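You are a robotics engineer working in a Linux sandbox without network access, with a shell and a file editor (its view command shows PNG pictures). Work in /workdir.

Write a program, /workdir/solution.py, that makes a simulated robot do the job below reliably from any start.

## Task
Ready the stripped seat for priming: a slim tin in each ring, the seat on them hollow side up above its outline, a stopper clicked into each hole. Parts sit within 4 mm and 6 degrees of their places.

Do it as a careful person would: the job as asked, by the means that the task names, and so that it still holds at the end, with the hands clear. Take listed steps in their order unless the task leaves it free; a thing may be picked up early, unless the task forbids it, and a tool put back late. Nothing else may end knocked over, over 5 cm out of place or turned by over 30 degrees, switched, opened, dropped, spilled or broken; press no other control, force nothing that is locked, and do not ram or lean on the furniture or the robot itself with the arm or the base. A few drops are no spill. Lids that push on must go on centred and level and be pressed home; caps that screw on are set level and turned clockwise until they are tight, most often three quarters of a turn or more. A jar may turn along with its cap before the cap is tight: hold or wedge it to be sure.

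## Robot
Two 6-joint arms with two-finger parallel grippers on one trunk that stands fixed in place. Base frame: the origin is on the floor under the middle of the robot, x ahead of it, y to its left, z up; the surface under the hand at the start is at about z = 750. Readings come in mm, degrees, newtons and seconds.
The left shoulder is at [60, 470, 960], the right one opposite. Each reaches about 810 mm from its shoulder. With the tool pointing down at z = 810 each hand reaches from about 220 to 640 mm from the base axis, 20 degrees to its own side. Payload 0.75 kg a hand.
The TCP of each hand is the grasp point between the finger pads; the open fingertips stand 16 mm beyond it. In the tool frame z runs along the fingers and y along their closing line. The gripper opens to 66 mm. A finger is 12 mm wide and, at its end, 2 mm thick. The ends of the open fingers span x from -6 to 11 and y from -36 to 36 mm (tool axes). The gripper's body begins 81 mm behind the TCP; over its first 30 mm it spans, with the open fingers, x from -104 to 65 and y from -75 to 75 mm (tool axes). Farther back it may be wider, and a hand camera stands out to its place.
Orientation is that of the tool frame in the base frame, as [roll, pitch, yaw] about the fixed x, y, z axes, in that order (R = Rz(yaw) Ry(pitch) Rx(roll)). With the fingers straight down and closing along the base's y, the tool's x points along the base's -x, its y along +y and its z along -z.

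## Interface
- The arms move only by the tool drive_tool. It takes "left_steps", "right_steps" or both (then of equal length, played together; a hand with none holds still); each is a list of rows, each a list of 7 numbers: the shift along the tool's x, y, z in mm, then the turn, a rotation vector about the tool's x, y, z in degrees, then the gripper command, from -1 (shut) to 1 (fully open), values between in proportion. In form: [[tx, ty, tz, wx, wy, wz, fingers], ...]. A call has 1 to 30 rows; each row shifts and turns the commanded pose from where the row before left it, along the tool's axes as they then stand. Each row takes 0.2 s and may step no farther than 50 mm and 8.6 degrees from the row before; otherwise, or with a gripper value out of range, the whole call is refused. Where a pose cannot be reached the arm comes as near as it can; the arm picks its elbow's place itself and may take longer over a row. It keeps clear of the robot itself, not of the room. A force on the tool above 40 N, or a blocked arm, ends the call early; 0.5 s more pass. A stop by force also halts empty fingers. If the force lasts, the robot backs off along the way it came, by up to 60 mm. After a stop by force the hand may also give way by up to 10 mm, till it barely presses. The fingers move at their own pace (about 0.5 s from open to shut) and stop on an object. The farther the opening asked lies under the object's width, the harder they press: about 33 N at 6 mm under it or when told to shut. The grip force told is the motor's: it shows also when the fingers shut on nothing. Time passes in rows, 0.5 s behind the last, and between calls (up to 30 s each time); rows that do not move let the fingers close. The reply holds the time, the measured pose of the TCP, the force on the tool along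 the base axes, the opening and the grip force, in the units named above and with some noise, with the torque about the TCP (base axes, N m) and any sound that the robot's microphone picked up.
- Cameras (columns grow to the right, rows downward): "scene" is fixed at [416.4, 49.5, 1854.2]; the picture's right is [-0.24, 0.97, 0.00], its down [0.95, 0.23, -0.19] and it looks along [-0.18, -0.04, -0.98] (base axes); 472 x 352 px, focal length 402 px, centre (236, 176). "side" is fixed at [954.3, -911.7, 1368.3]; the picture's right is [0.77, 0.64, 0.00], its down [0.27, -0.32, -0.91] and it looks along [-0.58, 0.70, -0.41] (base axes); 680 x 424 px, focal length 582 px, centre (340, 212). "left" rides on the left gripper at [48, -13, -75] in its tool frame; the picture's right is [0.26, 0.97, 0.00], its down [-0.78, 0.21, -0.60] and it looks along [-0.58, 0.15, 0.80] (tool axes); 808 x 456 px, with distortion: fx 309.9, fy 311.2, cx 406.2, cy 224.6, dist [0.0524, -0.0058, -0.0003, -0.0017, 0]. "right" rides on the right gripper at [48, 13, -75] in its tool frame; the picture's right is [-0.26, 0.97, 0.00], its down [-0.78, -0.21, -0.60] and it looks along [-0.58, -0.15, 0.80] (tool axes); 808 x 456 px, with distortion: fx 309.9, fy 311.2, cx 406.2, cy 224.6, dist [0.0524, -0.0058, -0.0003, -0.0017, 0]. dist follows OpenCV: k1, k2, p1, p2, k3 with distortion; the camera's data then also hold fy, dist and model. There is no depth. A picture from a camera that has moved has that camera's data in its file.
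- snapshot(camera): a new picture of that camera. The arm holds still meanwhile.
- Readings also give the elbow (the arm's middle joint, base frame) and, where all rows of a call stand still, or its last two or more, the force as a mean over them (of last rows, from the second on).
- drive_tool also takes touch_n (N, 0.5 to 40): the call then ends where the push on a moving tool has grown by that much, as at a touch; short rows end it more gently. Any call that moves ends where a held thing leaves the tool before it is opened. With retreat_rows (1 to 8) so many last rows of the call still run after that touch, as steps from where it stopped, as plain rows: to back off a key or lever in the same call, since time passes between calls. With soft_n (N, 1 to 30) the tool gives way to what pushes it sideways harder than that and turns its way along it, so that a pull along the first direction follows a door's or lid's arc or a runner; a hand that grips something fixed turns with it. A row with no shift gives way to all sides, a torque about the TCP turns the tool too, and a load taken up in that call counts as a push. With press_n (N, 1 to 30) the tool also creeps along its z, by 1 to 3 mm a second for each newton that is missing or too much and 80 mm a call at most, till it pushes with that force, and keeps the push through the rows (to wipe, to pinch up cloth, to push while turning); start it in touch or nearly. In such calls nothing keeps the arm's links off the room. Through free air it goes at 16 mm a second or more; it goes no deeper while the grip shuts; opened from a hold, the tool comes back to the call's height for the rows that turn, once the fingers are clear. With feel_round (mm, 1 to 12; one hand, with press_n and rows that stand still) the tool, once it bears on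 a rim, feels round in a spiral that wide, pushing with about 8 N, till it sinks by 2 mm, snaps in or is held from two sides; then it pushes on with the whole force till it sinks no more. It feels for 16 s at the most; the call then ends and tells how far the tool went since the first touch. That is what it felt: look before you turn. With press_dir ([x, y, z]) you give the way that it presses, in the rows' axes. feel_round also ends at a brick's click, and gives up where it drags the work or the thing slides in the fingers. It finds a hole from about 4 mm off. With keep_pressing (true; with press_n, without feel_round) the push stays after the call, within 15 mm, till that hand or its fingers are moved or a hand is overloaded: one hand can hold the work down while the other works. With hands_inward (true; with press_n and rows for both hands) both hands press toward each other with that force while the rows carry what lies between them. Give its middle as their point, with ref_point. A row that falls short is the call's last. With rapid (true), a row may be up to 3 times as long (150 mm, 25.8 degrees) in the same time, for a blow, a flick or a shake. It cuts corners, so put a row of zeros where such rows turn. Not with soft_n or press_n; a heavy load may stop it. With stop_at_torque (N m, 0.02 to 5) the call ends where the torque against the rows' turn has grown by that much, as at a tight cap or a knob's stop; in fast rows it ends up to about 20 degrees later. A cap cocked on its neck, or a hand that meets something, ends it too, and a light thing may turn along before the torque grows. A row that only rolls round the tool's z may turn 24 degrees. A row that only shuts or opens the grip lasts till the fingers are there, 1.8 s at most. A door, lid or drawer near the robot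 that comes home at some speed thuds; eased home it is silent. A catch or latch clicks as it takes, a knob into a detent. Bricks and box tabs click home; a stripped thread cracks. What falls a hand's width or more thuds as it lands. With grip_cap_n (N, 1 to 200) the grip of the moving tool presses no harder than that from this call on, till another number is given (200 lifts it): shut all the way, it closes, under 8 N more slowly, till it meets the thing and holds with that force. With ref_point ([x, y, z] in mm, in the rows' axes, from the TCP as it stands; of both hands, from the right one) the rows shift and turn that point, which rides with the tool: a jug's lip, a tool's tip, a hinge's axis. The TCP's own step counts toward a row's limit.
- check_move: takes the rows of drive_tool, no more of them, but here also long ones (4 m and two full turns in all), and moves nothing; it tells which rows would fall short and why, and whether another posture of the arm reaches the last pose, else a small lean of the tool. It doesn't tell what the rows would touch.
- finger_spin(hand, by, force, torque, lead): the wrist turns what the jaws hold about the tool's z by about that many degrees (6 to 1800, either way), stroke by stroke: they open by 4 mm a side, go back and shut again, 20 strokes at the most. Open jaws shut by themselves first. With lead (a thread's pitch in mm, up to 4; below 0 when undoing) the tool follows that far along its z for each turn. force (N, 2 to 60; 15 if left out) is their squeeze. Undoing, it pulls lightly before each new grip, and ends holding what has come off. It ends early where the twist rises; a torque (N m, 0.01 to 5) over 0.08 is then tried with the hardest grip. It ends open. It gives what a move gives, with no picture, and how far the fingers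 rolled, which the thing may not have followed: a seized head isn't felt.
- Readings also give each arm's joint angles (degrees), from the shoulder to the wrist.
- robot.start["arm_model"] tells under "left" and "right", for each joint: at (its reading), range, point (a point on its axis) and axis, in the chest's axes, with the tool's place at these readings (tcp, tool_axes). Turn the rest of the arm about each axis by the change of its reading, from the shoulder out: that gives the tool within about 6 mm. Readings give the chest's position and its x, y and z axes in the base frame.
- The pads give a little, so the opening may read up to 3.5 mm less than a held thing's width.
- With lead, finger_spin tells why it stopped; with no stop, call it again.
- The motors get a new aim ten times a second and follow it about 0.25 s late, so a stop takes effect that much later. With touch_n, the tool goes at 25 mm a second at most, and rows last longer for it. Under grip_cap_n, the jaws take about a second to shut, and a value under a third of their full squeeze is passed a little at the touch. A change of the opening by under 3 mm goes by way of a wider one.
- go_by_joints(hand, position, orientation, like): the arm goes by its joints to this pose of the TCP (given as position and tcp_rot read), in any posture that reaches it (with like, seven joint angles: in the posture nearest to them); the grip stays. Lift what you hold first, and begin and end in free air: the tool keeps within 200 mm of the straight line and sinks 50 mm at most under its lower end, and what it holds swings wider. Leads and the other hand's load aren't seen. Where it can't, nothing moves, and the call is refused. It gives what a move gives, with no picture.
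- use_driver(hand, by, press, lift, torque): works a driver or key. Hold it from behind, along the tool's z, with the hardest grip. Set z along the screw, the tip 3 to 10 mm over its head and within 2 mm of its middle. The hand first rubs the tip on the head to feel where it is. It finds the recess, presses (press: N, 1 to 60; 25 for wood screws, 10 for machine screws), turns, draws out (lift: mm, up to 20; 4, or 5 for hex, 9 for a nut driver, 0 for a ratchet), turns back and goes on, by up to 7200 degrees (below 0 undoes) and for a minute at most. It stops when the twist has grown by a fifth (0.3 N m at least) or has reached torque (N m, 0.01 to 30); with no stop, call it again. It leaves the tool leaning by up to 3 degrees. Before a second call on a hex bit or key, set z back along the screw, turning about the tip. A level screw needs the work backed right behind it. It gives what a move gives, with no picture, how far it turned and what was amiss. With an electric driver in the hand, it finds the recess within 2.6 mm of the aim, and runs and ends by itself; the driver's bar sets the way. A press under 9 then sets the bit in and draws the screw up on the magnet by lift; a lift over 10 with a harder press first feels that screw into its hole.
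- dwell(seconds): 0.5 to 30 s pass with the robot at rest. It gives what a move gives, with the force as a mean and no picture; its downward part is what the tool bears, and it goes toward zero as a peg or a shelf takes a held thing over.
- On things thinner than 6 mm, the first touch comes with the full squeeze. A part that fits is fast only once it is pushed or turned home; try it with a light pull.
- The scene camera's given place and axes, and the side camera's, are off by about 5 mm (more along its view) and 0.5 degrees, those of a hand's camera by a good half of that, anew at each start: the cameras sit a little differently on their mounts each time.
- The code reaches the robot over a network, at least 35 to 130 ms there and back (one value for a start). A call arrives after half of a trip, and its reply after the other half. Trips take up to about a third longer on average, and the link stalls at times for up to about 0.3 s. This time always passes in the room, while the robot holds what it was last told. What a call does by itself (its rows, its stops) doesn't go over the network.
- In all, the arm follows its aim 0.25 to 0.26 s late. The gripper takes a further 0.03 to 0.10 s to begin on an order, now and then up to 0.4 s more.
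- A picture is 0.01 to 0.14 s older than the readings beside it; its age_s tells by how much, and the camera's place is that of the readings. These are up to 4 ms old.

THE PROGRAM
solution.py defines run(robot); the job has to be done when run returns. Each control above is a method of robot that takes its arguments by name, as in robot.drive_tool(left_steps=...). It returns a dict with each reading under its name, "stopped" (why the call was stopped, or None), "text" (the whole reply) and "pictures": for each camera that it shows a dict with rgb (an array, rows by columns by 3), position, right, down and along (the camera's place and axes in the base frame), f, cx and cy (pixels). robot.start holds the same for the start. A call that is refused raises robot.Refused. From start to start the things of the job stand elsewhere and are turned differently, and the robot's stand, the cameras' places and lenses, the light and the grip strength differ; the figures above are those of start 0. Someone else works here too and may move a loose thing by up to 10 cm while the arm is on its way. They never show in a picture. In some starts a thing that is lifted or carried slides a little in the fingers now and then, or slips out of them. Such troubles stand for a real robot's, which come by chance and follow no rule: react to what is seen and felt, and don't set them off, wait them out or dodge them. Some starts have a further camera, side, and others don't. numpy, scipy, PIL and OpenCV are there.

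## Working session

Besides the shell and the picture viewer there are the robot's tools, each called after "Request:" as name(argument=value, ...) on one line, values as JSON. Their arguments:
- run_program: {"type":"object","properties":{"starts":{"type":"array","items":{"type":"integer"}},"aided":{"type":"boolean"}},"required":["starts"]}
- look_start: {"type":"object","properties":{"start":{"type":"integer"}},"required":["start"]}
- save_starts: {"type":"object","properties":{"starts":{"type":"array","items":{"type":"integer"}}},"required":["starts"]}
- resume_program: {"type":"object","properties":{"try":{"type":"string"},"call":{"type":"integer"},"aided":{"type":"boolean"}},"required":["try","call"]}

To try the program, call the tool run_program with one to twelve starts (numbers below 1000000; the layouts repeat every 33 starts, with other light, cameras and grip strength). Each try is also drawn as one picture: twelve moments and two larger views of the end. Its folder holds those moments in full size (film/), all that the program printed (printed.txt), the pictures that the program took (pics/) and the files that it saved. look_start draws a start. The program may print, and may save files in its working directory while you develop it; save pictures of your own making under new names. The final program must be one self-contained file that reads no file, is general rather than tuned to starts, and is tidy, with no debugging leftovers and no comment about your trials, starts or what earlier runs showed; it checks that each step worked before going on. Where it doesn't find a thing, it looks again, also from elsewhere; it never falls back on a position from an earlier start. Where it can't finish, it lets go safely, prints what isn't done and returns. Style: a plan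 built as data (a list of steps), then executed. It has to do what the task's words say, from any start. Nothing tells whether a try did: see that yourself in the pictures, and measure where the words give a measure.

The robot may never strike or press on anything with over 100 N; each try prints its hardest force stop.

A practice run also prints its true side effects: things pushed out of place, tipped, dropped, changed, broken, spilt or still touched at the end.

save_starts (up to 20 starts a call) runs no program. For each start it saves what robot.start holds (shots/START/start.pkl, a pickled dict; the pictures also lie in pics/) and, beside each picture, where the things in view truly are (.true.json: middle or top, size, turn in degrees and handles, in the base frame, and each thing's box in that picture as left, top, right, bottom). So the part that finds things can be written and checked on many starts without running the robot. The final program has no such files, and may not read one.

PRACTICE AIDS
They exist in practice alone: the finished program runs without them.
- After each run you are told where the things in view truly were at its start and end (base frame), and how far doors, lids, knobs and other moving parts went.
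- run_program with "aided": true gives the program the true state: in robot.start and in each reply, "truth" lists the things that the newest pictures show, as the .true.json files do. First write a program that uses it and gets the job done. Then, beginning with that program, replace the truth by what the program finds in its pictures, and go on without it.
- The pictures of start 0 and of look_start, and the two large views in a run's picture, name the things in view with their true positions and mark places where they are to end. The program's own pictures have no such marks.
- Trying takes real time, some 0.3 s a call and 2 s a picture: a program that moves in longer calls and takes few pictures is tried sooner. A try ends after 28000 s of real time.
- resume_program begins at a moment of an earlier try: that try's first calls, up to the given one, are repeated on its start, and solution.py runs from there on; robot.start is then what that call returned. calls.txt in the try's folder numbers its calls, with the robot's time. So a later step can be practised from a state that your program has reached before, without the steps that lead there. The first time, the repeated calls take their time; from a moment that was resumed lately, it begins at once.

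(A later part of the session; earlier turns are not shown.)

```bash
cd /workdir && cat src/e_room.py src/f_sight.py src/dev.py
```

```text
# ---------------------------------------------------------------- the room, for keeping clear of things

def balls(radius, xs, ys, zs):
    return np.array([[x, y, z, radius] for x in xs for y in ys for z in zs], float)


def moved(T, some):
    return np.column_stack([apply(T, some[:, :3]), some[:, 3]])


def finger_balls(opening):
    rows = []
    for z in (14.5, 8, 1, -7, -16, -26, -37, -49, -62):
        low, high = np.interp(z, [-62, -37, 15.5], [-28, -20, -1]), np.interp(z, [-49, -26, 15.5], [28, 17, 8.2])
        thick = np.interp(z, [-49, -26, 15.5], [27, 20, 2])
        rows += [[x, side * (opening / 2 + y), z, 1.0] for side in (1, -1) for y in (1, thick - 1)
                 for x in np.linspace(low + 1, high - 1, 3)]
    return np.array(rows)


def hand_balls(side):
    """The rail, the camera, the housing opposite it, and the wrist."""
    return np.vstack([balls(15, (-14, 14), np.linspace(-62, 62, 7), [-93]),
                      balls(15, (30, 51), [-13 * side], [-84]),
                      balls(20, (-60, -87), (-9, 9), (-112, -135)),
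                      balls(40, [0], [0], (-130, -165, -200))])


def box_distance(points, low, high):
    out = np.maximum(np.subtract(low, points), np.subtract(points, high))
    return np.linalg.norm(np.maximum(out, 0), axis=1) + np.minimum(out.max(1), 0)


def slab_distance(across, z, low, high):
    up = np.maximum(low - z, z - high)
    return np.hypot(np.maximum(across, 0), np.maximum(up, 0)) + np.minimum(np.maximum(across, up), 0)


class Thing:
    """A tin, a stopper or the seat. T has its origin under the middle of the upright thing."""

    SIZES = {"tin": (TIN_RADIUS, TIN_HEIGHT), "stopper": (STOPPER_RADIUS, STOPPER_HEIGHT), "seat": (0.0, SEAT_HEIGHT)}

    def __init__(self, kind, T):
        self.kind, self.T, self.share = kind, T, 1.0
        self.radius, self.height = self.SIZES[kind]

    @property
    def foot(self):
        return self.T[:3, 3]

    @property
    def middle(self):
        return apply(self.T, [0, 0, self.height / 2])

    @property
    def tilt(self):
        return angle(self.T[:3, 2], Z)

    def at(self, T):
        return Thing(self.kind, T)

    def distance(self, points):
        p = apply(inv(self.T), points)
        if self.kind != "seat":
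            return slab_distance(np.hypot(p[:, 0], p[:, 1]) - self.radius, p[:, 2], 0, self.height)
        out = saddle_distance(p)
        wall = slab_distance(abs(out + SEAT_WALL / 2) - SEAT_WALL / 2, p[:, 2], 0, self.height)
        return np.minimum(wall, slab_distance(out, p[:, 2], 0, SEAT_FLOOR))

    def hull(self):
        """Points whose convex hull is the thing."""
        if self.kind == "seat":
            return apply(self.T, np.vstack([saddle(0, z, 40)[0] for z in (0, self.height)]))
        return apply(self.T, drum(self.radius, 0, self.height))

    def balls(self):
        if self.kind == "seat":
            return moved(self.T, np.column_stack([np.vstack([saddle(-8, 8, 50)[0], saddle(-35, 8, 20)[0]]), [8] * 70]))
        edge = self.radius / 3
        rings = [circle([0, 0, z], self.radius - edge, 8, "any").points for z in np.linspace(edge, self.height - edge, 4)]
        return moved(self.T, np.column_stack([np.vstack(rings), [edge] * 32]))


class Room:
    """What stands around: the board, the robot's own table, the tools behind the board, and loose things."""

    def __init__(self, base, things=()):
        self.base, self.things = base, list(things)
        self.boxes = [([-3000, -3000, -100], [3000, 3000, BENCH]),
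                      ([*-BOARD_HALF, -100], [*BOARD_HALF, 0]),
                      ([*(RACK[1, :2] - RACK_HALF), -100], [*(RACK[1, :2] + RACK_HALF), RACK[1, 2]]),
                      ([128, -3000, -100], [3000, 3000, 42]),
                      ([235, -3000, -100], [3000, 3000, 260])]
        self.own = [([-400, -640, 780], [198, 640, 843]), ([-250, -60, 843], [-60, 60, 2000]),
                    ([-100, 385, 843], [145, 555, 940]), ([-100, -555, 843], [145, -385, 940])]

    def but(self, without=(), extra=()):
        return Room(self.base, [t for t in self.things if t not in without] + list(extra))

    def levels(self):
        """The heights that things may rest at, from the top down."""
        return [t.foot[2] + SEAT_FLOOR for t in self.things if t.kind == "seat"] + [RACK[1, 2], 0.0, BENCH]

    def ground(self, point):
        """Height of the seat's floor, the rack, the board or the bench under a point."""
        for seat in (t for t in self.things if t.kind == "seat" and point[2] > t.foot[2]):
            if saddle_distance(apply(inv(seat.T), [point]))[0] < 0:
                return seat.foot[2] + SEAT_FLOOR
        if (abs(point[:2] - RACK[1, :2]) < RACK_HALF).all():
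            return RACK[1, 2]
        return 0.0 if (abs(point[:2]) < BOARD_HALF + 1).all() else BENCH

    def clearance(self, some, skip=(), floor=True):
        """How near the balls come to anything."""
        if len(some) == 0:
            return np.inf
        points = some[:, :3]
        own = apply(inv(self.base), points)
        near = [box_distance(points, *box) for box in self.boxes[0 if floor else 2:]]
        near += [box_distance(own, *box) for box in self.own]
        near += [t.distance(points) for t in self.things if t not in skip]
        near += [slab_distance(abs(np.hypot(*(points - ring)[:, :2].T) - RING_RADIUS) - 2, points[:, 2], -100, RING_HEIGHT)
                 for ring in RINGS]
        return float((np.min(near, 0) - some[:, 3]).min())


def arm_balls(arm, q, T=None):
    """Balls round an arm's hand, forearm and upper arm, without the fingers."""
    points = apply(arm.base, arm.chain.forward(q + arm.errors[6:12])[2])
    links = np.vstack([np.linspace(points[4], points[2], 7)[1:], np.linspace(points[2], points[1], 7)[1:3]])
    hand = moved(arm.place(q) if T is None else T, hand_balls(arm.side))
    return np.vstack([hand, np.column_stack([links, [42] * len(links)])])


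def bulk(arm, q=None, opening=None):
    """Balls round a whole arm with its fingers and what they hold."""
    q = arm.q if q is None else q
    T = arm.place(q)
    fingers = finger_balls(max(arm.opening, 33 * (arm.grip + 1)) if opening is None else opening)
    return np.vstack([arm_balls(arm, q, T), moved(T, fingers)] + ([moved(T, arm.held.balls())] if arm.held else []))


def apart(a, b):
    return float((cdist(a[:, :3], b[:, :3]) - a[:, 3:] - b[:, 3]).min())


# ---------------------------------------------------------------- finding things in pictures

EDGES = {"tin": tin_edges, "stopper": stopper_edges, "seat": seat_edges}
WORK_AREA = np.array([[-160.0, -700.0], [190.0, 560.0]])


def flat_matches(picture, edges, z, low, high, yaws, count=4, cell=3.0):
    """The poses, between the corners low and high at the height z, where a flat model best meets edges."""
    pad = int(np.linalg.norm(edges.points[:, :2], axis=1).max() / cell) + 2
    grid, uv, shown = picture.level_grid(np.subtract(low, pad * cell), np.add(high, pad * cell), z, cell)
    slopes = np.array([np.gradient(gain * cv2.GaussianBlur(picture.sample(picture.channel[name], uv), (0, 0), 0.7))
                       for name, gain in GAINS])
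    merits = []
    for a in np.arange(12) * np.pi / 12:
        merit = np.minimum(np.linalg.norm(slopes[:, 0] * np.cos(a) + slopes[:, 1] * np.sin(a), axis=0) / 0.05, 1)
        merits.append((cv2.GaussianBlur(merit, (0, 0), 1) - cv2.GaussianBlur(merit, (0, 0), 6)) * shown)
    rows, columns = np.array(shown.shape) - 2 * pad
    found = []
    for R in (about(Z, yaw) for yaw in yaws):
        across, cells = edges.across @ R.T, np.rint(edges.points @ R.T / cell).astype(int) + pad
        ways = np.rint(np.arctan2(across[:, 1], across[:, 0]) * 12 / np.pi).astype(int) % 12
        score = sum(merits[way][i:i + rows, j:j + columns] for way, (i, j, _) in zip(ways, cells))
        for _ in range(2):
            i, j = np.unravel_index(score.argmax(), score.shape)
            found.append((score[i, j], pose(grid[i + pad, j + pad], R)))
            score[max(i - 15, 0):i + 15, max(j - 15, 0):j + 15] = -np.inf
    return [T for _, T in sorted(found, key=lambda match: -match[0])[:count]]


def find_board(picture):
    """The board's pose in the base frame, from a fixed camera; None if it doesn't show."""
    best = 0, None
    for T in flat_matches(picture, BOARD, BENCH_IN_BASE - BENCH, (250, -250), (750, 400), range(-15, 16, 3), 6):
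        fit = Fit([(picture, lambda eye: BOARD, lambda x: inv(picture.T) @ nudged(T, x), None)], spread([4, 4, 6], [0.4, 0.4, 1.5]))
        if fit.found[0] > max(best[0], 100) and fit.share[0] > 0.35:
            best = fit.found[0], nudged(T, fit.x)
    return best[1]


def fit_thing(picture, thing, prior, covers=()):
    """The thing moved to where the picture shows it; its share tells how many of its edges were met."""
    centre = thing.height / 2 * Z
    start = thing.T @ pose(centre)
    fit = Fit([(picture, EDGES[thing.kind], lambda x: inv(picture.T) @ nudged(start, x) @ pose(-centre),
                picture.hidden | picture.silhouette(covers, 2))], prior)
    fitted = thing.at(nudged(start, fit.x) @ pose(-centre))
    fitted.share = fit.found[0] / (fit.found[0] / max(fit.share[0], 1e-6) + 6)
    return fitted


def find_seat(picture, z, low, high, covers=()):
    """The seat, hollow side up with its underside at the height z; None if it doesn't show."""
    rim = Edges(*saddle(-2, 0, 120), "any")
    seats = [fit_thing(picture, Thing("seat", shifted(T, -12 * Z)), spread([4, 4, 2], [1, 1, 3]), covers)
             for T in flat_matches(picture, rim, z + 12, low, high, range(0, 360, 4))]
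    seat = max(seats, key=lambda seat: seat.share)
    return seat if seat.share > 0.4 else None


def colour_spots(picture, kind, z, low, high):
    """Places at the height z where the colour of a tin's label or of a stopper stands out."""
    channel, cell, width, least = {"tin": ("green", 4.0, 130, 0.035), "stopper": ("orange", 1.5, 26, 0.12)}[kind]
    grid, uv, shown = picture.level_grid(low, high, z, cell)
    if not shown.any():
        return []
    colour = picture.sample(picture.channel[channel], uv)
    colour[~shown] = np.median(colour[shown])
    colour = cv2.GaussianBlur(colour, (0, 0), 2.0)
    disc = cv2.getStructuringElement(cv2.MORPH_ELLIPSE, (int(width / cell) | 1,) * 2)
    excess = colour - np.maximum(cv2.morphologyEx(colour, cv2.MORPH_OPEN, disc), np.median(colour[shown]))
    spots = []
    while excess.max() > least and len(spots) < 8:
        peak = np.unravel_index(excess.argmax(), excess.shape)
        near = np.linalg.norm(grid - grid[peak], axis=2) < 0.45 * width + 8
        spots.append(np.average(grid[near], axis=0, weights=np.maximum(excess[near] - excess[peak] / 2, 0)))
        excess[near] = 0
    return spots


def identify(picture, kind, spot, room, covers):
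    """The tin or stopper that shows in the direction of spot, standing or lying, as it fits best."""
    radius, height = Thing.SIZES[kind]
    sight = unit(spot - picture.T[:3, 3])
    depth = 1.0 + norm(spot - picture.T[:3, 3]) / 150

    def resting(rise):
        """The thing's middle if that is so high above the ground."""
        for level in room.levels():
            middle = spot + sight * (level + rise - spot[2]) / sight[2] + (kind == "tin") * 12 * unit(sight * [1, 1, 0])
            if room.ground(middle) >= level - 1:
                break
        return middle

    wide = radius / 3 + 1
    standing = Thing(kind, pose(resting(height / 2) - height / 2 * Z))
    tilt = 5.0 if kind == "tin" else 1.5
    best = fit_thing(picture, standing, spread([wide, wide, depth], [tilt, tilt, 0.1]), covers)
    best.share += 0.05
    for heading in range(0, 360, 45) if best.share < 0.85 else ():
        lying = Thing(kind, along(resting(radius), about(Z, heading) @ X) @ pose(-height / 2 * Z))
        best = max(best, fit_thing(picture, lying, spread([wide, wide, depth], [3, 3, 14]), covers), key=lambda t: t.share)
    return best


def find_things(picture, kind, room, low=WORK_AREA[0], high=WORK_AREA[1], level=0.0):
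    """The tins or stoppers that a picture shows between the corners low and high, the clearest first."""
    found = []
    for spot in colour_spots(picture, kind, level + Thing.SIZES[kind][1] / 2.5, low, high):
        thing = identify(picture, kind, spot, room, [])
        found.append(thing)
    kept = []
    for thing in sorted(found, key=lambda thing: -thing.share):
        if thing.share > 0.4 and all(norm(thing.middle - other.middle) > 1.6 * thing.radius for other in kept):
            kept.append(thing)
    return kept


def agreed(seen):
    """One thing for each place where several pictures show one, those with the most support first."""
    groups = []
    for thing in sorted(seen, key=lambda thing: -thing.share):
        group = next((g for g in groups if norm(thing.middle - g[0].middle) < 12 + 1.2 * thing.radius), None)
        if group:
            group.append(thing)
        else:
            groups.append([thing])
    support = [sum(thing.share ** 2 for thing in group) for group in groups]
    return [groups[k][0] for k in np.argsort(support)[::-1] if support[k] > 0.45]

# ---- development only: logging
import pickle, time, sys, traceback
LOG=[];NOTES=[];RB=[]
np.set_printoptions(precision=1,suppress=True,linewidth=200)
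def dg(d): return np.r_[d[:3],np.degrees(d[3:])]
def dev(*w):
    NOTES.append(f'[{RB[0].n if RB else 0}] '+' '.join(f'{x:.2f}' if isinstance(x,float) else str(x) for x in w))
class Logged:
    def __init__(s,robot):
        s.r=robot; s.start=robot.start; s.Refused=robot.Refused; s.last={k:v for k,v in robot.start.items() if k!='pictures'}; s.tag=''; s.n=0
        LOG.append(('start',None,s.last,None)); s.truth=robot.start.get('truth');RB[:]=[s];s.job=None
    def __getattr__(s,name):
        def f(**kw):
            try:r=getattr(s.r,name)(**kw)
            except s.Refused as e:LOG.append(('refused',kw,{'text':str(e),'n':s.n},None));raise
            s.n+=1;fr=sys._getframe(1);st=[]
            while fr and fr.f_code.co_name!='run':st.append(fr.f_code.co_name);fr=fr.f_back
            tag='/'.join(x for x in st[::-1] if x not in('call','snap','drive','follow','<lambda>','wrapped','<genexpr>','line','run_','<module>'))
            if r.get('truth'): s.truth=r['truth']
            if name=='snapshot':
                c=dict(r['pictures'][kw['camera']]); c['rgb']=cv2.imencode('.png',c['rgb'])[1];k={}
                if s.job and s.job.room:
                    k={'things':[(t.kind,t.T.copy()) for t in s.job.room.things],'arms':[{q:copy.copy(v) for q,v in vars(a).items() if q not in('body','chain','held')}|{'held':a.held and (a.held.kind,a.held.T.copy())} for a in s.job.arms],'scene':s.job.scene}
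                LOG.append(('snap',kw['camera'],{**s.last,'truth':r.get('truth'),'tag':tag,'n':s.n,**k},c))
            else:
                s.last={k:v for k,v in r.items() if k!='pictures'}
                LOG.append((name,kw,{**s.last,'tag':tag,'n':s.n},None))
                if r.get('stopped') or r.get('heard'):dev(tag,'STOP',r.get('stopped'),'HEARD',r.get('heard'))
            return r
        return f
def save(): pickle.dump(LOG+[('extra',None,NOTES,None)],open('log.pkl','wb'));open('notes.txt','w').write('\n'.join(NOTES)+'\n')
def true_of(kind,p):
    T=RB[0].truth
    if not T:return ''
    b=np.array([t for t in LOG[0][2]['truth'] if t['name']=='spraying board'][0]['centre']);T=[t for t in T if t['name']=={'tin':'slim tin','stopper':'masking stopper','seat':'stripped seat'}[kind]]
    if not T:return 'unseen'
    t=min(T,key=lambda t:norm(np.array(t['centre'])-b-p));return f"err {p-np.array(t['centre'])+b} tilt {t['tilt']}"+(f" yaw {t['yaw']+90}" if kind=='seat' else '')
def show(t): return f"{t.kind} {t.middle} tilt {t.tilt:.0f} {'yaw %.1f'%yaw_of(t.T) if t.kind=='seat' else ''} | {true_of(t.kind,t.middle)}"
def after(cls,name,note):
    old=getattr(cls,name)
    def wrapped(*a,**k):
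        r=old(*a,**k);dev(name,*note(r,*a));return r
    setattr(cls,name,wrapped)
after(Job,'inspect',lambda r,j,a,t:(a.name,show(t)))
after(Job,'look_at_seat',lambda r,j,a,*_:(a.name,show(j.seat),r.fit and (r.fit.found,(100*r.fit.share).round())))
after(Job,'measure_seat',lambda r,j:(show(j.seat),))
after(Job,'check_hold',lambda r,j,a,p:(a.name,a.held.middle,'axis',a.held.T[:3,2]*100,'w',a.opening,show(a.held.at(a.tool@a.held.T))))
_run,_Job,_print=run,Job,print
def Job(robot):
    RB[0].job=_Job(robot);return RB[0].job
def print(*w): dev('PRINT',*w);_print(*w)
def stepped(st):
    def wrapped(job):
        dev('==',st.aim,'clock',float(job.body.readings['clock']));st.action(job)
        if st.action is find_the_parts:[dev('  ',show(t)) for t in job.room.things]
    return st._replace(action=wrapped)
PLAN[:]=[stepped(st) for st in PLAN]
def run(robot):
    try:_run(Logged(robot))
    except Exception:dev(traceback.format_exc());raise
    finally:save()
```

```bash
cd /workdir && cat src/g_plans.py
```

```text
# ---------------------------------------------------------------- choosing postures and ways

PAD = np.array([3.0, 0.0, 7.0])      # the middle of the fingertips' pads, in the tool's frame
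TIPS = np.array([[8.2, 0.0, 15.5], [-1.0, 0.0, 15.5]])
SEAT_PLACE = pose(OUTLINE + TIN_HEIGHT * Z)
CARRY_HEIGHT = TIN_HEIGHT + 24
PINCH_OPENING = 22.0
SEAT_SHARE, HOLD_DOWN = 3.0, 10.0      # newtons that each hand bears of the seat, and that one presses it down with


def tight(clearance, least, ample):
    return np.inf if clearance < least else (max(ample - clearance, 0) / (ample - least)) ** 2


def awkward(arm, T, room, opening, skip=(), other=None):
    """The cost of having the tool at T: strain of the posture and nearness to things."""
    q = arm.joints(T)
    cost = arm.strain(q)
    if cost < np.inf:
        cost += tight(room.clearance(moved(T, finger_balls(opening)), skip, floor=False), 1.5, 9)
    if cost < np.inf:
        links = arm_balls(arm, q, T)
        cost += tight(room.clearance(links), 5, 22) + (0 if other is None else tight(apart(links, other), 18, 50))
    return cost


def total(costs):
    """Sums lazily, giving up at the first cost that is infinite."""
    whole = 0.0
    for cost in costs:
        whole += cost
        if whole == np.inf:
            break
    return whole


def cheapest(options, more):
    """The best of the options (cost, item) when more(item) is added to each cost."""
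    best = np.inf, None
    for cost, item in sorted(options, key=lambda option: option[0]):
        if cost < best[0]:
            best = min(best, (cost + more(item), item), key=lambda option: option[0])
    return best


def backed(T, distance):
    return T @ pose([0, 0, -distance])


def ways_out(arm, q):
    """Postures that a way to or from q may lead through: higher, backed off, or drawn toward the shoulder."""
    T = arm.place(q)
    home = -about(Z, arm.heading(T[:3, 3])) @ X
    found = [(0, q)]
    for up, back, inward in ((45, 0, 0), (20, 70, 0), (100, 0, 0), (50, 130, 0), (60, 0, 120), (170, 0, 0), (140, 0, 200), (240, 0, 0)):
        options = [(0.1 * k, arm.joints(shifted(backed(T, back), up * Z + (inward + d) * home)))
                   for k, d in enumerate((0, 25, 50, 90, 140, -40, -90))]
        cost, via = cheapest(options, arm.strain)
        found += [(up + back + inward / 2, via)] * (cost < np.inf)
    return found


def route(arm, goal, room, other):
    """A path of joint readings to the goal that keeps the arm and its load clear of things and of the other arm."""
    def clearance(q):
        some = bulk(arm, q)
        return min(room.clearance(some), apart(some, other) - 12)

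    def free(a, b, margin):
        """Near the way's ends less than the margin will do."""
        return all(clearance(q) > min(margin, *(c - 3 + margin * norm(arm.place(q)[:3, 3] - p) / 120 for p, c in ends))
                   for q in arm.sweep(a, b, 15, 4))

    start = arm.q
    ends = [(arm.place(q)[:3, 3], clearance(q)) for q in (start, goal)]
    if free(start, goal, 30):
        return arm.sweep(start, goal)
    for margin in (30, 16, 6):
        firsts, lasts = ([way for way in ways_out(arm, q) if free(q, way[1], margin)] for q in (start, goal))
        for (_, a), (_, b) in sorted(itertools.product(firsts, lasts), key=lambda pair: pair[0][0] + pair[1][0]):
            if free(a, b, margin):
                return arm.sweep(start, a) + arm.sweep(a, b) + arm.sweep(b, goal)
    return None


def sideways(arm, T):
    """A small cost for a hand that is not turned the way its arm reaches."""
    ahead = about(Z, arm.heading(T[:3, 3])) @ X
    return angle(cross(T[:3, 1], Z), ahead) / 150


def plan_view(arm, target, distance, room, lean=0, yaw=0):
    """The cost and a pose for a free view of the target, leaning and turned from the arm's way about as asked."""
    options = []
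    for more_yaw, its_lean in ((a, b) for a in range(-90, 91, 15) for b in (-12, 0, 12, 24, 36, 48)):
        R = tool_down(arm.heading(target) + more_yaw, its_lean)
        T = pose(target - R @ (distance * unit([-0.22, 0, 1]) + arm.mount[:3, 3]), R)
        options.append((arm.strain(arm.joints(T)) + abs(more_yaw - yaw) / 120 + abs(its_lean - lean) / 30, T))

    def hindrance(T):
        sight = np.linspace(target, apply(T, arm.mount[:3, 3]), 16)
        hiding = sum(t.distance(sight).min() < 12 and t.distance(sight[:1])[0] > 12 for t in room.things if t.kind != "stopper")
        return awkward(arm, T, room, 66) + tight(room.clearance(moved(T, finger_balls(66))), 12, 30) + 4 * hiding

    return cheapest(options, hindrance)


# -- tins and stoppers

APPROACH = {"tin": 75.0, "stopper": 45.0}
LEANS = [way * lean for lean in (12, 24, 34, 41, 46, 50, 62, 76, 90, 104, 118, 130) for way in (1, -1)] + [0]


def opening_for(thing):
    return 66.0 if thing.kind == "tin" else 28.0


def upright_at(foot):
    return [pose(foot, about(Z, spin)) for spin in range(0, 360, 15)]


def centred(thing, T):
    """The pose in the tool's frame that a tin or stopper near the pose T takes when the fingers shut on it."""
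    axis = T[:3, 2]
    middle = apply(T, thing.height / 2 * Z) * [1, 0, 1]
    return pose(middle, turn(cross(axis, unit(axis * [1, 0, 1]))) @ T[:3, :3]) @ pose(-thing.height / 2 * Z)


def grasps(thing, lean):
    """Tool poses that hold a tin or stopper across its axis, with the fingers leaning so far from that axis."""
    up, floor = thing.T[2, :3], thing.hull()[:, 2].min()
    tips = np.vstack([TIPS + side * (opening_for(thing) / 2 + 2) * Y for side in (1, -1)])
    level = np.degrees(np.arctan2(up[1], up[0]))
    for spin in range(0, 360, 15) if thing.tilt < 45 else level + np.array([0, 11, -11, 180, 191, 169]):
        R = tool_down(spin, lean)
        height = 64.0 if thing.kind == "tin" else 8.5 - ((TIPS - PAD) @ R.T)[:, 2].min()
        G = thing.T @ pose(height * Z - R @ PAD, R)
        if G[2, 2] < -0.58:
            yield shifted(G, max(floor + 1.5 - apply(G, tips)[:, 2].min(), 0) * Z)


def station_cost(arm, T, thing, room, other=None):
    """The cost of taking up or setting down a thing with the tool at T; the room is without that thing."""
    opening, lifted = opening_for(thing), shifted(T, 40 * Z)
    return total(awkward(arm, P, room, opening, other=other) / 2 for P in (T, backed(T, APPROACH[thing.kind]), lifted))


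def posture_costs(arm, poses):
    return [(arm.strain(arm.joints(T)) + sideways(arm, T) + 4 * abs(T[2, 1]), T) for T in poses]


def plan_setting(arm, held, goals, room):
    """The cost and the tool's pose for setting down the held thing in one of the goal poses."""
    poses = [T for T in (goal @ inv(held.T) for goal in goals) if T[2, 2] < -0.55]
    return cheapest(posture_costs(arm, poses), lambda T: station_cost(arm, T, held, room))


def setting(goals):
    """The use of a thing that is to be set down in one of the goal poses."""
    return lambda arm, held, room: plan_setting(arm, held, goals, room)[0]


def plan_taking(arms, things, room, use):
    """The cost, and the arm, thing and tool pose, for taking up one of the things; use(arm, held, room) is the cost after that."""
    options = []
    for arm, thing, lean in ((arm, thing, lean) for arm in arms for thing in things for lean in LEANS):
        rest = room.but([thing])
        cost, G = cheapest(posture_costs(arm, grasps(thing, lean)), lambda T: station_cost(arm, T, thing, rest))
        options.append((cost + abs(lean) / 80 + 0.4 * (lean < 0), (arm, thing, G)))
    return cheapest(options, lambda way: use(way[0], way[1].at(inv(way[2]) @ way[1].T), room.but([way[1]])))


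def free_spots(room, thing, near, apart_from_seat):
    """A few flat places with room for the thing, as close to the point near as may be."""
    others, spots = room.but([thing]).things, []
    for spot in (np.array([x, y, 0.0]) for x in range(-90, 91, 15) for y in range(-500, 0, 15)):
        heights = {room.ground(spot + (thing.radius + 14) * way) for way in (X, -X, Y, -Y)}
        if len(heights) == 1 and max(heights) <= 0 and saddle_distance(spot[None] - OUTLINE)[0] > apart_from_seat:
            spot[2] = max(heights)
            gaps = [t.distance(spot[None] + 10 * Z)[0] - 25 * (t.kind == "tin") for t in others]
            gaps += [norm(spot - ring) - RING_RADIUS + 10 for ring in RINGS]
            spots.append((3 * tight(min(gaps) - thing.radius, 22, 50) + norm(spot - near) / 100, spot))
    chosen = []
    for cost, spot in sorted(spots, key=lambda option: option[0]):
        chosen += [spot] * (cost < np.inf and len(chosen) < 3 and all(norm(spot - other) > 50 for other in chosen))
    return chosen


def presses(arm, hole, room):
    """Poses of the shut fingertips on the seat's floor that keep it from tipping under a push at the hole."""
    options = []
    x = -15 * np.sign(hole[0]) * (abs(hole[0]) > 30)
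    for y, lean, yaw in ((y, lean, yaw) for y in (-150, -110, -70, -30) for lean in (0, 16, 30, 42, 50) for yaw in range(-60, 61, 20)):
        point = np.array([x, y, TIN_HEIGHT + SEAT_FLOOR])
        R = tool_down(arm.heading(point) + yaw, lean)
        T = pose(point - min(TIPS @ R.T, key=lambda tip: tip[2]), R)
        cost = total(awkward(arm, P, room, 0) / 2 for P in (shifted(T, 8 * Z), hover(T)))
        if cost < np.inf:
            options.append((cost + lean / 80 + abs(yaw) / 150, (T, bulk(arm, arm.joints(T), 0))))
    return options


def plan_insertion(arm, held, hole, room, holders):
    """The cost and the tool's poses for pushing the held stopper into the hole, and for the other hand on the seat."""
    def holder_for(T):
        ends = np.vstack([arm_balls(arm, arm.joints(P), P) for P in (T, shifted(T, 40 * Z), backed(T, APPROACH["stopper"]))])
        return cheapest(holders, lambda holder: tight(apart(ends, holder[1]), 16, 50))

    def rest(T):
        cost = station_cost(arm, T, held, room)
        return cost if cost == np.inf else cost + holder_for(T)[0]

    cost, T = cheapest(posture_costs(arm, [goal @ inv(held.T) for goal in upright_at(hole - STEM * Z)]), rest)
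    return (cost, T, holder_for(T)[1][0]) if cost < np.inf else (cost, None, None)


# -- the seat

def hover(T, height=25.0, back=35.0):
    return shifted(T, height * Z) @ pose([0, 0, -back])


def pinches(count=48):
    """Ways to pinch the seat's rim: the place on the rim, the lean, and the tool's pose in the seat's frame."""
    for point, tangent, _ in zip(*saddle(-SEAT_WALL / 2, 0, count)):
        for way, lean in ((w, lean) for w in (tangent, -tangent) for lean in (0, 18, 32, 42, 50)):
            R = tool_down(np.degrees(np.arctan2(way[1], way[0])), lean)
            p = point - R @ PAD
            p[2] = SEAT_FLOOR + 1.2 - (TIPS @ R.T)[:, 2].min()
            yield point, lean, pose(p, R)


def seat_at(x, y, yaw):
    """The seat's pose on the board with its weight at x, y."""
    return pose([x, y, 0], about(Z, yaw)) @ pose(-SEAT_WEIGHT_AT)


def yaw_of(T):
    return float(np.degrees(np.arctan2(T[1, 0], T[0, 0])))


def levelled(T):
    """The seat's pose lying flat on the board or on the tins, whichever is nearer."""
    return pose([*T[:2, 3], TIN_HEIGHT * (T[2, 3] > TIN_HEIGHT / 2)], about(Z, yaw_of(T)))


def cleared(x, y, yaw, room, seat):
    """The seat's pose near x, y, pushed toward the robot and toward the rear until it touches nothing."""
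    x = min(x, x + 117 - seat.at(seat_at(x, y, yaw)).hull()[:, 0].max())
    things = [t.hull() for t in room.things if t is not seat and t.kind == "tin"]
    while things and saddle_distance(apply(inv(seat_at(x, y, yaw)), np.vstack(things))).min() < 14:
        y += 3
    return seat_at(x, y, yaw)


def pinch_costs(arm, room, seat, S, lift, some):
    """Those of the pinches (cost, place, pose) that serve with the seat at S and lifted from there, with their costs."""
    low, high = (room.but([seat], [seat.at(T)]) for T in (S, shifted(S, lift * Z)))
    kept = []
    for cost, point, G in some:
        checks = [(shifted(S @ G, lift * Z), high), (S @ G, low), (hover(S @ G), low)]
        cost += total(awkward(arm, T, r, PINCH_OPENING, r.things[-1:]) for T, r in checks)
        kept += [(cost, point, G)] * (cost < np.inf)
    return kept


def pair_up(arms, options, stops):
    """The cost and the best two pinches that have the seat's weight between them and keep the hands apart."""
    pairs = []
    for (cost_a, a, A), (cost_b, b, B) in ((a, b) for a in options[0] for b in options[1]):
        off = norm(cross(unit(b - a), SEAT_WEIGHT_AT - a))
        if off < 22 and norm(b - a) > 160:
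            pairs.append((cost_a + cost_b + (off / 10) ** 2, (A, B)))

    def crowding(pair):
        ends = [[S @ G for G in pair] for S in stops]
        ends += [[hover(T) for T in end] for end in ends]
        return total(tight(apart(*(arm_balls(arm, arm.joints(T), T) for arm, T in zip(arms, end))), 25, 70) for end in ends)

    return cheapest(sorted(pairs, key=lambda pair: pair[0])[:150], crowding)


def plan_carry(arms, room, seat, starts):
    """For each pose that the seat may start from, the cost of carrying it onto the tins, and the pinches."""
    every = [(lean / 60, point, G) for point, lean, G in pinches()]
    at_place = [pinch_costs(arm, room, seat, SEAT_PLACE, CARRY_HEIGHT - TIN_HEIGHT, every) for arm in arms]
    plans = []
    for S in starts:
        options = [pinch_costs(arm, room, seat, S, CARRY_HEIGHT - S[2, 3], some) for arm, some in zip(arms, at_place)]
        plans.append(pair_up(arms, options, [S, SEAT_PLACE]))
    return plans


def plan_pick_up_place(arms, room, seat):
    """Where on the board the seat should lie for both hands to take it up."""
    starts = [shifted(cleared(x, 90, yaw, room, seat), more * Y)
              for x, yaw in ((-15, -10), (-45, -25), (-25, -45), (-50, -45), (-50, -65), (-50, -85)) for more in (0, 30)]
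    costs = [cost + abs(yaw_of(S)) / 60 for S, (cost, _) in zip(starts, plan_carry(arms, room, seat, starts))]
    if min(costs) == np.inf:
        raise Trouble("the hands cannot both reach the seat")
    return starts[int(np.argmin(costs))], min(costs)


def plan_drag(arms, room, seat, goal):
    """A hand, a pinch and the seat's poses for sliding it as far toward the goal as one pinch allows."""
    start, end = apply(seat.T, SEAT_WEIGHT_AT), apply(goal, SEAT_WEIGHT_AT)
    short = (yaw_of(goal) - yaw_of(seat.T) + 180) % 360 - 180
    best = np.inf, None
    for turning in [short] + [short - 360 * np.sign(short)] * (abs(short) > 130):
        count = int(max(2, norm(end - start) / 25, abs(turning) / 10))
        way = [seat.T] + [cleared(*(start + (end - start) * t ** (1 + abs(turning) / 120))[:2], yaw_of(seat.T) + turning * t, room, seat)
                          for t in np.linspace(0, 1, count + 1)[1:-1]] + [goal]
        rooms = [room.but([seat], [seat.at(S)]) for S in way]
        for arm, (point, lean, G) in ((arm, pinch) for arm in arms for pinch in pinches(24)):
            costs = [awkward(arm, hover(seat.T @ G), room, PINCH_OPENING)]
            for S, r in zip(way, rooms):
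                if costs[-1] < np.inf:
                    costs.append(awkward(arm, S @ G, r, PINCH_OPENING, r.things[-1:]))
            costs = [cost for cost in costs if cost < np.inf]
            done = len(costs) - 2
            if done > 0:
                cost = (max(costs) + norm(point - SEAT_WEIGHT_AT) / 60 + lean / 40 + abs(turning) / 100
                        + (done < count) * (5 + 5 * (1 - done / count)))
                best = min(best, (cost, (arm, G, way[1:done + 1])), key=lambda option: option[0])
    if best[1] is None:
        raise Trouble("no hand can slide the seat")
    return best[1]
```

```bash
cd /workdir && cat src/h_job.py
```

```text
# ---------------------------------------------------------------- looking and handling

AT_REST = spread([3, 3, 0.2], [0.15, 0.15, 1.5])     # how unsure a known seat's pose is when it lies flat
ASIDE = np.array([15.0, -365.0, 0.0])       # where things that are in the way go
MIDWAY = np.array([-75.0, -110.0, 0.0])      # where both hands reach
ASKEW = spread([4, 4, 3], [2, 2, 2])


def in_ring(tin, ring):
    return norm((tin.foot - ring)[:2]) < 4.5 and tin.foot[2] < 3 and tin.tilt < 3.5


class Job:
    """The robot, what it knows of the room, and the moves that the steps are made of."""

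    def __init__(self, robot):
        self.body = Body(robot)
        self.arms = self.body.arms
        self.room = self.seat = self.scene = None
        self.known = False      # the parts have been found since anything last went wrong
        self.surveys = 0
        self.set_tins = {}      # number of the ring: its tin
        self.clicked = {}       # number of the hole: its stopper
        self.seat_ready = self.seat_measured = False

    def other(self, arm):
        return self.arms[arm is self.arms[0]]

    def loose(self, kind):
        placed = [*self.set_tins.values(), *self.clicked.values()]
        return [thing for thing in self.room.things if thing.kind == kind and thing not in placed]

    def seat_is(self, T):
        """Notes the seat's pose; stoppers that are in it go along."""
        for stopper in (t for t in self.room.things if t.kind == "stopper" and t.foot[2] > self.seat.foot[2] + 1):
            if saddle_distance(apply(inv(self.seat.T), [stopper.foot]))[0] < 0:
                stopper.T = T @ inv(self.seat.T) @ stopper.T
        self.seat.T = T

    # -- getting about

    def go(self, arm, q):
        path = route(arm, q, self.room, bulk(self.other(arm)))
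        if path is None:
            raise Trouble(f"the {arm.name} arm has no clear way")
        expect(not self.body.follow({arm: path}), f"the {arm.name} arm was stopped on its way")

    def travel(self, arm, T):
        self.go(arm, arm.path([T])[0])

    def park(self, *arms):
        for arm in arms:
            if abs(arm.q - arm.parked).max() > 0.1:
                self.go(arm, arm.parked)

    def slide(self, arm, *goals, **options):
        expect(not arm.line(*goals, **options), f"the {arm.name} hand was stopped")

    # -- looking

    def snap(self, arm):
        """A picture in which the other arm counts as hiding what is behind it."""
        picture, other = arm.snap(), bulk(self.other(arm))
        picture.hidden |= picture.silhouette([box(b[:3] - b[3], b[:3] + b[3]) for b in other if b[3] > 5]
                                             + [apply(self.other(arm).tool, part) for part in finger_bodies(self.other(arm).opening)], 4)
        return picture

    def covers(self, arm, but=None):
        return [t.hull() for t in self.room.things if t is not but] + ([apply(arm.tool, arm.held.hull())] if arm.held else [])

    def look(self, arm):
        picture = self.snap(arm)
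        picture.located = arm.locate(picture, self.covers(arm)) is not None
        return picture

    def look_at_seat(self, arm, unsure=AT_REST):
        """Takes a picture and notes where the seat is, as this arm reckons places."""
        picture, flat = self.snap(arm), levelled(self.seat.T)
        covers = [t.hull() for t in self.room.things if t.kind == "stopper" or t.foot[2] > flat[2, 3] - 50 and t.kind == "tin"]
        covers += [apply(arm.tool, arm.held.hull())] if arm.held else []
        fit = arm.locate(picture, covers, self.seat.at(flat), unsure)
        if fit is not None:
            self.seat_is(nudged(flat, fit.x[6:]))
        else:
            seat = fit_thing(picture, self.seat, ASKEW, covers)
            expect(seat.share > 0.45, "the seat is not where it was")
            self.seat_is(seat.T)
        picture.fit = fit
        return picture

    def view(self, arm, target, distance, **wishes):
        """Takes the hand's camera to where it sees the target."""
        self.park(self.other(arm))
        _, T = plan_view(arm, np.asarray(target, float), distance, self.room, **wishes)
        expect(T is not None, f"the {arm.name} hand gets no view of its work")
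        self.travel(arm, T)

    def overview(self):
        """A picture from the scene camera with the arms out of the way, placed by the board."""
        self.park(*self.arms)
        picture = self.body.snap("scene")
        picture.T = self.scene
        return picture

    def inspect(self, arm, thing):
        """Looks closely at a tin or stopper, and notes how it stands or lies."""
        self.view(arm, thing.middle, 150 + 2.5 * thing.radius, lean=12 * (thing.kind == "tin"))
        picture = self.look(arm)
        around = 35 + 2 * thing.radius
        found = find_things(picture, thing.kind, self.room, thing.middle[:2] - around, thing.middle[:2] + around,
                            self.room.ground(thing.middle))
        found = [t for t in found if norm(t.middle - thing.middle) < 12 + thing.radius]
        expect(found, f"a {thing.kind} is not where it was")
        thing.T = found[0].T

    def check_hold(self, arm, picture):
        """Measures how the tin or stopper sits between the fingers."""
        in_hand = copy.copy(picture)
        in_hand.T = arm.mount
        for doubt in (1, 3):
            held = fit_thing(in_hand, arm.held, spread([1.5 * doubt, 0.4, 1.5 * doubt], [1, 3 * doubt, 1]))
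            if held.share > 0.55:
                break
        expect(held.share > 0.45 and abs(arm.opening + 1.3 - 2 * held.radius) < 3, f"the {held.kind} is not well held")
        arm.held.T = held.T

    # -- tins and stoppers

    def take(self, arms, things, use):
        """Takes up one of the things, in the way that is best for its use. Returns the arm, or None if there is no way."""
        _, way = plan_taking(arms, things, self.room, use)
        if way is None:
            return None
        arm, thing, _ = way
        self.inspect(arm, thing)
        _, way = plan_taking([arm], [thing], self.room, use)
        expect(way, f"the {thing.kind} cannot be taken as it lies")
        grasp, approach = inv(thing.T) @ way[2], APPROACH[thing.kind]
        arm.open_to(opening_for(thing))
        self.travel(arm, backed(way[2], approach))
        seen = fit_thing(self.look(arm), thing, spread([2.5, 2.5, 1.5], [1.5, 1.5, 3 * (thing.tilt > 45) + 0.1]))
        expect(seen.share > 0.45, f"the {thing.kind} is not where it was")
        thing.T, G = seen.T, seen.T @ grasp
        self.slide(arm, backed(G, 0.7 * approach))
        arm.settle(backed(G, 0.6 * approach), 1.5, tries=3)
        self.slide(arm, G, stride=8)
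        arm.settle(G, 1.3, PAD, tries=3)
        arm.open_to(0)
        self.room.things.remove(thing)
        thing.T = centred(thing, inv(arm.tool) @ thing.T)
        arm.held = thing
        self.slide(arm, shifted(G, 40 * Z), stride=10)
        self.check_hold(arm, self.snap(arm))
        return arm

    def release(self, arm):
        """Opens the hand and draws it back. Returns the thing, as it is thought to rest."""
        thing, arm.held = arm.held, None
        thing.T = arm.tool @ thing.T
        self.room.things.append(thing)
        arm.open_to(opening_for(thing))
        arm.line(backed(arm.tool, APPROACH[thing.kind]), stride=10)
        return thing

    def put(self, arm, goals, rim=0.0):
        """Sets the held thing down in one of the goal poses, into a rim of the given height, and lets go."""
        _, T = plan_setting(arm, arm.held, goals, self.room)
        expect(T is not None, f"the {arm.held.kind} cannot be set down as it is held")
        goal = T @ arm.held.T
        self.travel(arm, shifted(T, 35 * Z))
        self.check_hold(arm, self.look_at_seat(arm) if goal[2, 3] > TIN_HEIGHT else self.look(arm))
        T, foot = goal @ inv(arm.held.T), arm.held.foot
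        self.slide(arm, shifted(T, (rim + 9) * Z), stride=10)
        for _ in range(4):
            arm.settle(shifted(T, (rim + 4) * Z), 1.1, foot)
            self.slide(arm, shifted(T, -2.5 * Z), stride=3, free=False)
            if apply(arm.tool, foot)[2] < goal[2, 3] + max(rim / 2, 4):
                break
            self.slide(arm, shifted(T, (rim + 8) * Z), stride=6, free=False)
        thing = self.release(arm)
        thing.T = goal
        return thing

    def move(self, arms, things, goals, rim=0.0):
        """Moves one of the things to one of the goal poses and looks at it there. Returns it, or None if there is no way."""
        arm = self.take(arms, things, setting(goals))
        if arm is None:
            return None
        thing = self.put(arm, goals, rim)
        self.inspect(arm, thing)
        return thing

    def stand_near(self, things, near, apart_from_seat):
        """Stands one of the things on a free spot. Returns it, or None if there is no way."""
        for spot in free_spots(self.room, things[0], near, apart_from_seat) if things else ():
            thing = self.move(self.arms, things, upright_at(spot))
            if thing:
                return thing
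        return None

    def turn_round(self, thing):
        """Lays a lying thing down anew, so that a hand can stand it up. Returns it, or None if there is no way."""
        for spot in free_spots(self.room, thing, ASIDE, 70):
            rest = spot + (thing.middle[2] - thing.hull()[:, 2].min()) * Z
            turned = [pose(rest, about(Z, a)) @ pose(-thing.middle) @ thing.T for a in range(0, 360, 30)]
            goals = [T for T in turned if plan_taking(self.arms[1:], [thing.at(T)], self.room.but([thing]), setting(upright_at(spot)))[0] < 5]
            if goals and self.move(self.arms, [thing], goals):
                return thing
        return None

    # -- the seat

    def pinch(self, arm, grip):
        """Brings the open fingers astride the seat's rim. Returns the seat's pose as this arm reckons places."""
        self.look_at_seat(arm)
        T = self.seat.T @ grip
        self.slide(arm, shifted(T, 22 * Z))
        arm.settle(shifted(T, 20 * Z), 1.3, PAD)
        self.slide(arm, T, stride=5)
        arm.settle(T, 1.1, PAD, tries=4)
        return self.seat.T

    def shut_on_rim(self, arms):
        self.body.open_to(arms, 0)
        expect(all(1.5 < arm.opening < 7 for arm in arms), "the seat's rim is not between the fingers")

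    def leave_seat(self, arms):
        self.body.open_to(arms, PINCH_OPENING)
        for arm in arms:
            arm.line(shifted(arm.tool, 25 * Z), hover(arm.tool), stride=12)

    def carry(self, holds, stops, stride, **options):
        """Leads the seat, held by both hands, through poses."""
        poses = [stops[0]]
        for S in stops[1:]:
            poses += between(poses[-1], S, stride, 4)
        paths = {arm: arm.path([S @ hold for S in poses[1:]]) for arm, hold in holds.items()}
        expect(not self.body.follow(paths, **options), "the seat was stopped or lost on its way")

    def grip_seat(self):
        """Both hands pinch the seat. Returns each hand's pose in the seat's frame."""
        self.measure_seat()
        _, grips = plan_carry(self.arms, self.room, self.seat, [self.seat.T])[0]
        self.seat_ready = grips is not None
        expect(grips, "the hands cannot both reach the seat")
        for arm, grip in zip(self.arms, grips):
            arm.open_to(PINCH_OPENING)
            self.travel(arm, hover(self.seat.T @ grip))
        seen = {arm: self.pinch(arm, grip) for arm, grip in zip(self.arms, grips)}
        holds = {arm: inv(seen[arm]) @ arm.tool for arm in self.arms}
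        self.seat_measured = False
        self.shut_on_rim(self.arms)
        return holds

    def centre_seat(self, holds, height, **options):
        """Corrects both hands until the seat is over its place, so high above the tins."""
        goal = shifted(SEAT_PLACE, height * Z)
        for _ in range(6):
            misses = [(arm.tool - goal @ hold)[:2, 3] for arm, hold in holds.items()]
            if norm(np.mean(misses, 0)) < 0.8 and max(map(norm, misses)) < 3:
                break
            self.carry(holds, [goal, goal], 5, **options)

    def measure_seat(self):
        """Has each hand look at the seat and the board together, and notes the mean."""
        seen = []
        for arm in self.arms[::-1]:
            self.view(arm, self.seat.middle, 300, lean=24)
            self.look_at_seat(arm)
            seen.append(self.seat.T)
        self.seat_is(nudged(seen[0], gap(seen[1], seen[0]) / 2))
        self.seat_measured = True

    def seat_error(self):
        """How far the seat is from its place, in millimetres and degrees."""
        d = gap(self.seat.T, SEAT_PLACE)
        return norm(d[:3]), np.degrees(norm(d[3:]))

    def hold_seat_down(self, arm, T):
        arm.open_to(0)
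        self.travel(arm, hover(T))
        self.look_at_seat(arm)
        self.slide(arm, shifted(T, 8 * Z), stride=12)
        arm.settle(shifted(T, 4 * Z), 1.5, tries=3)
        self.slide(arm, shifted(T, -1.5 * Z), stride=2, free=False, force=-HOLD_DOWN * Z)

    def push_in(self, arm, number, T):
        """Guides the held stopper's stem into its hole and pushes until it snaps. Returns whether it did."""
        spin, self.body.sounds = (T @ arm.held.T)[:3, :3], ""
        for attempt in range(10):
            self.check_hold(arm, self.look_at_seat(arm, AT_REST / 4))
            goal = pose(apply(self.seat.T, HOLES[number] - STEM * Z), spin)
            T, foot = goal @ inv(arm.held.T), arm.held.foot
            above = shifted(T, (STEM + 2.5) * Z)
            if attempt == 0:
                self.slide(arm, shifted(above, 4 * Z), stride=8)
                arm.settle(shifted(above, 2 * Z), 1.2, foot, tries=3)
                continue
            arm.settle(above, 0.7, foot, tries=8)
            before = apply(arm.tool, foot) - goal[:3, 3]
            self.slide(arm, shifted(T, -Z), stride=2, free=False)
            dev("push", attempt, before, apply(arm.tool, foot) - goal[:3, 3], self.body.sounds)
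            for force in (4, 8, 13, 19):
                if "snap" in self.body.sounds or apply(arm.tool, foot)[2] - goal[2, 3] > STEM - 1.7:
                    break
                self.body.follow({arm: arm.path([shifted(T, -Z)])}, -force * Z, free=False)
                dev("  force", force, apply(arm.tool, foot) - goal[:3, 3], self.body.sounds)
            if "snap" in self.body.sounds:
                return True
            self.slide(arm, shifted(above, 2 * Z), stride=4, free=False)
        return False
```

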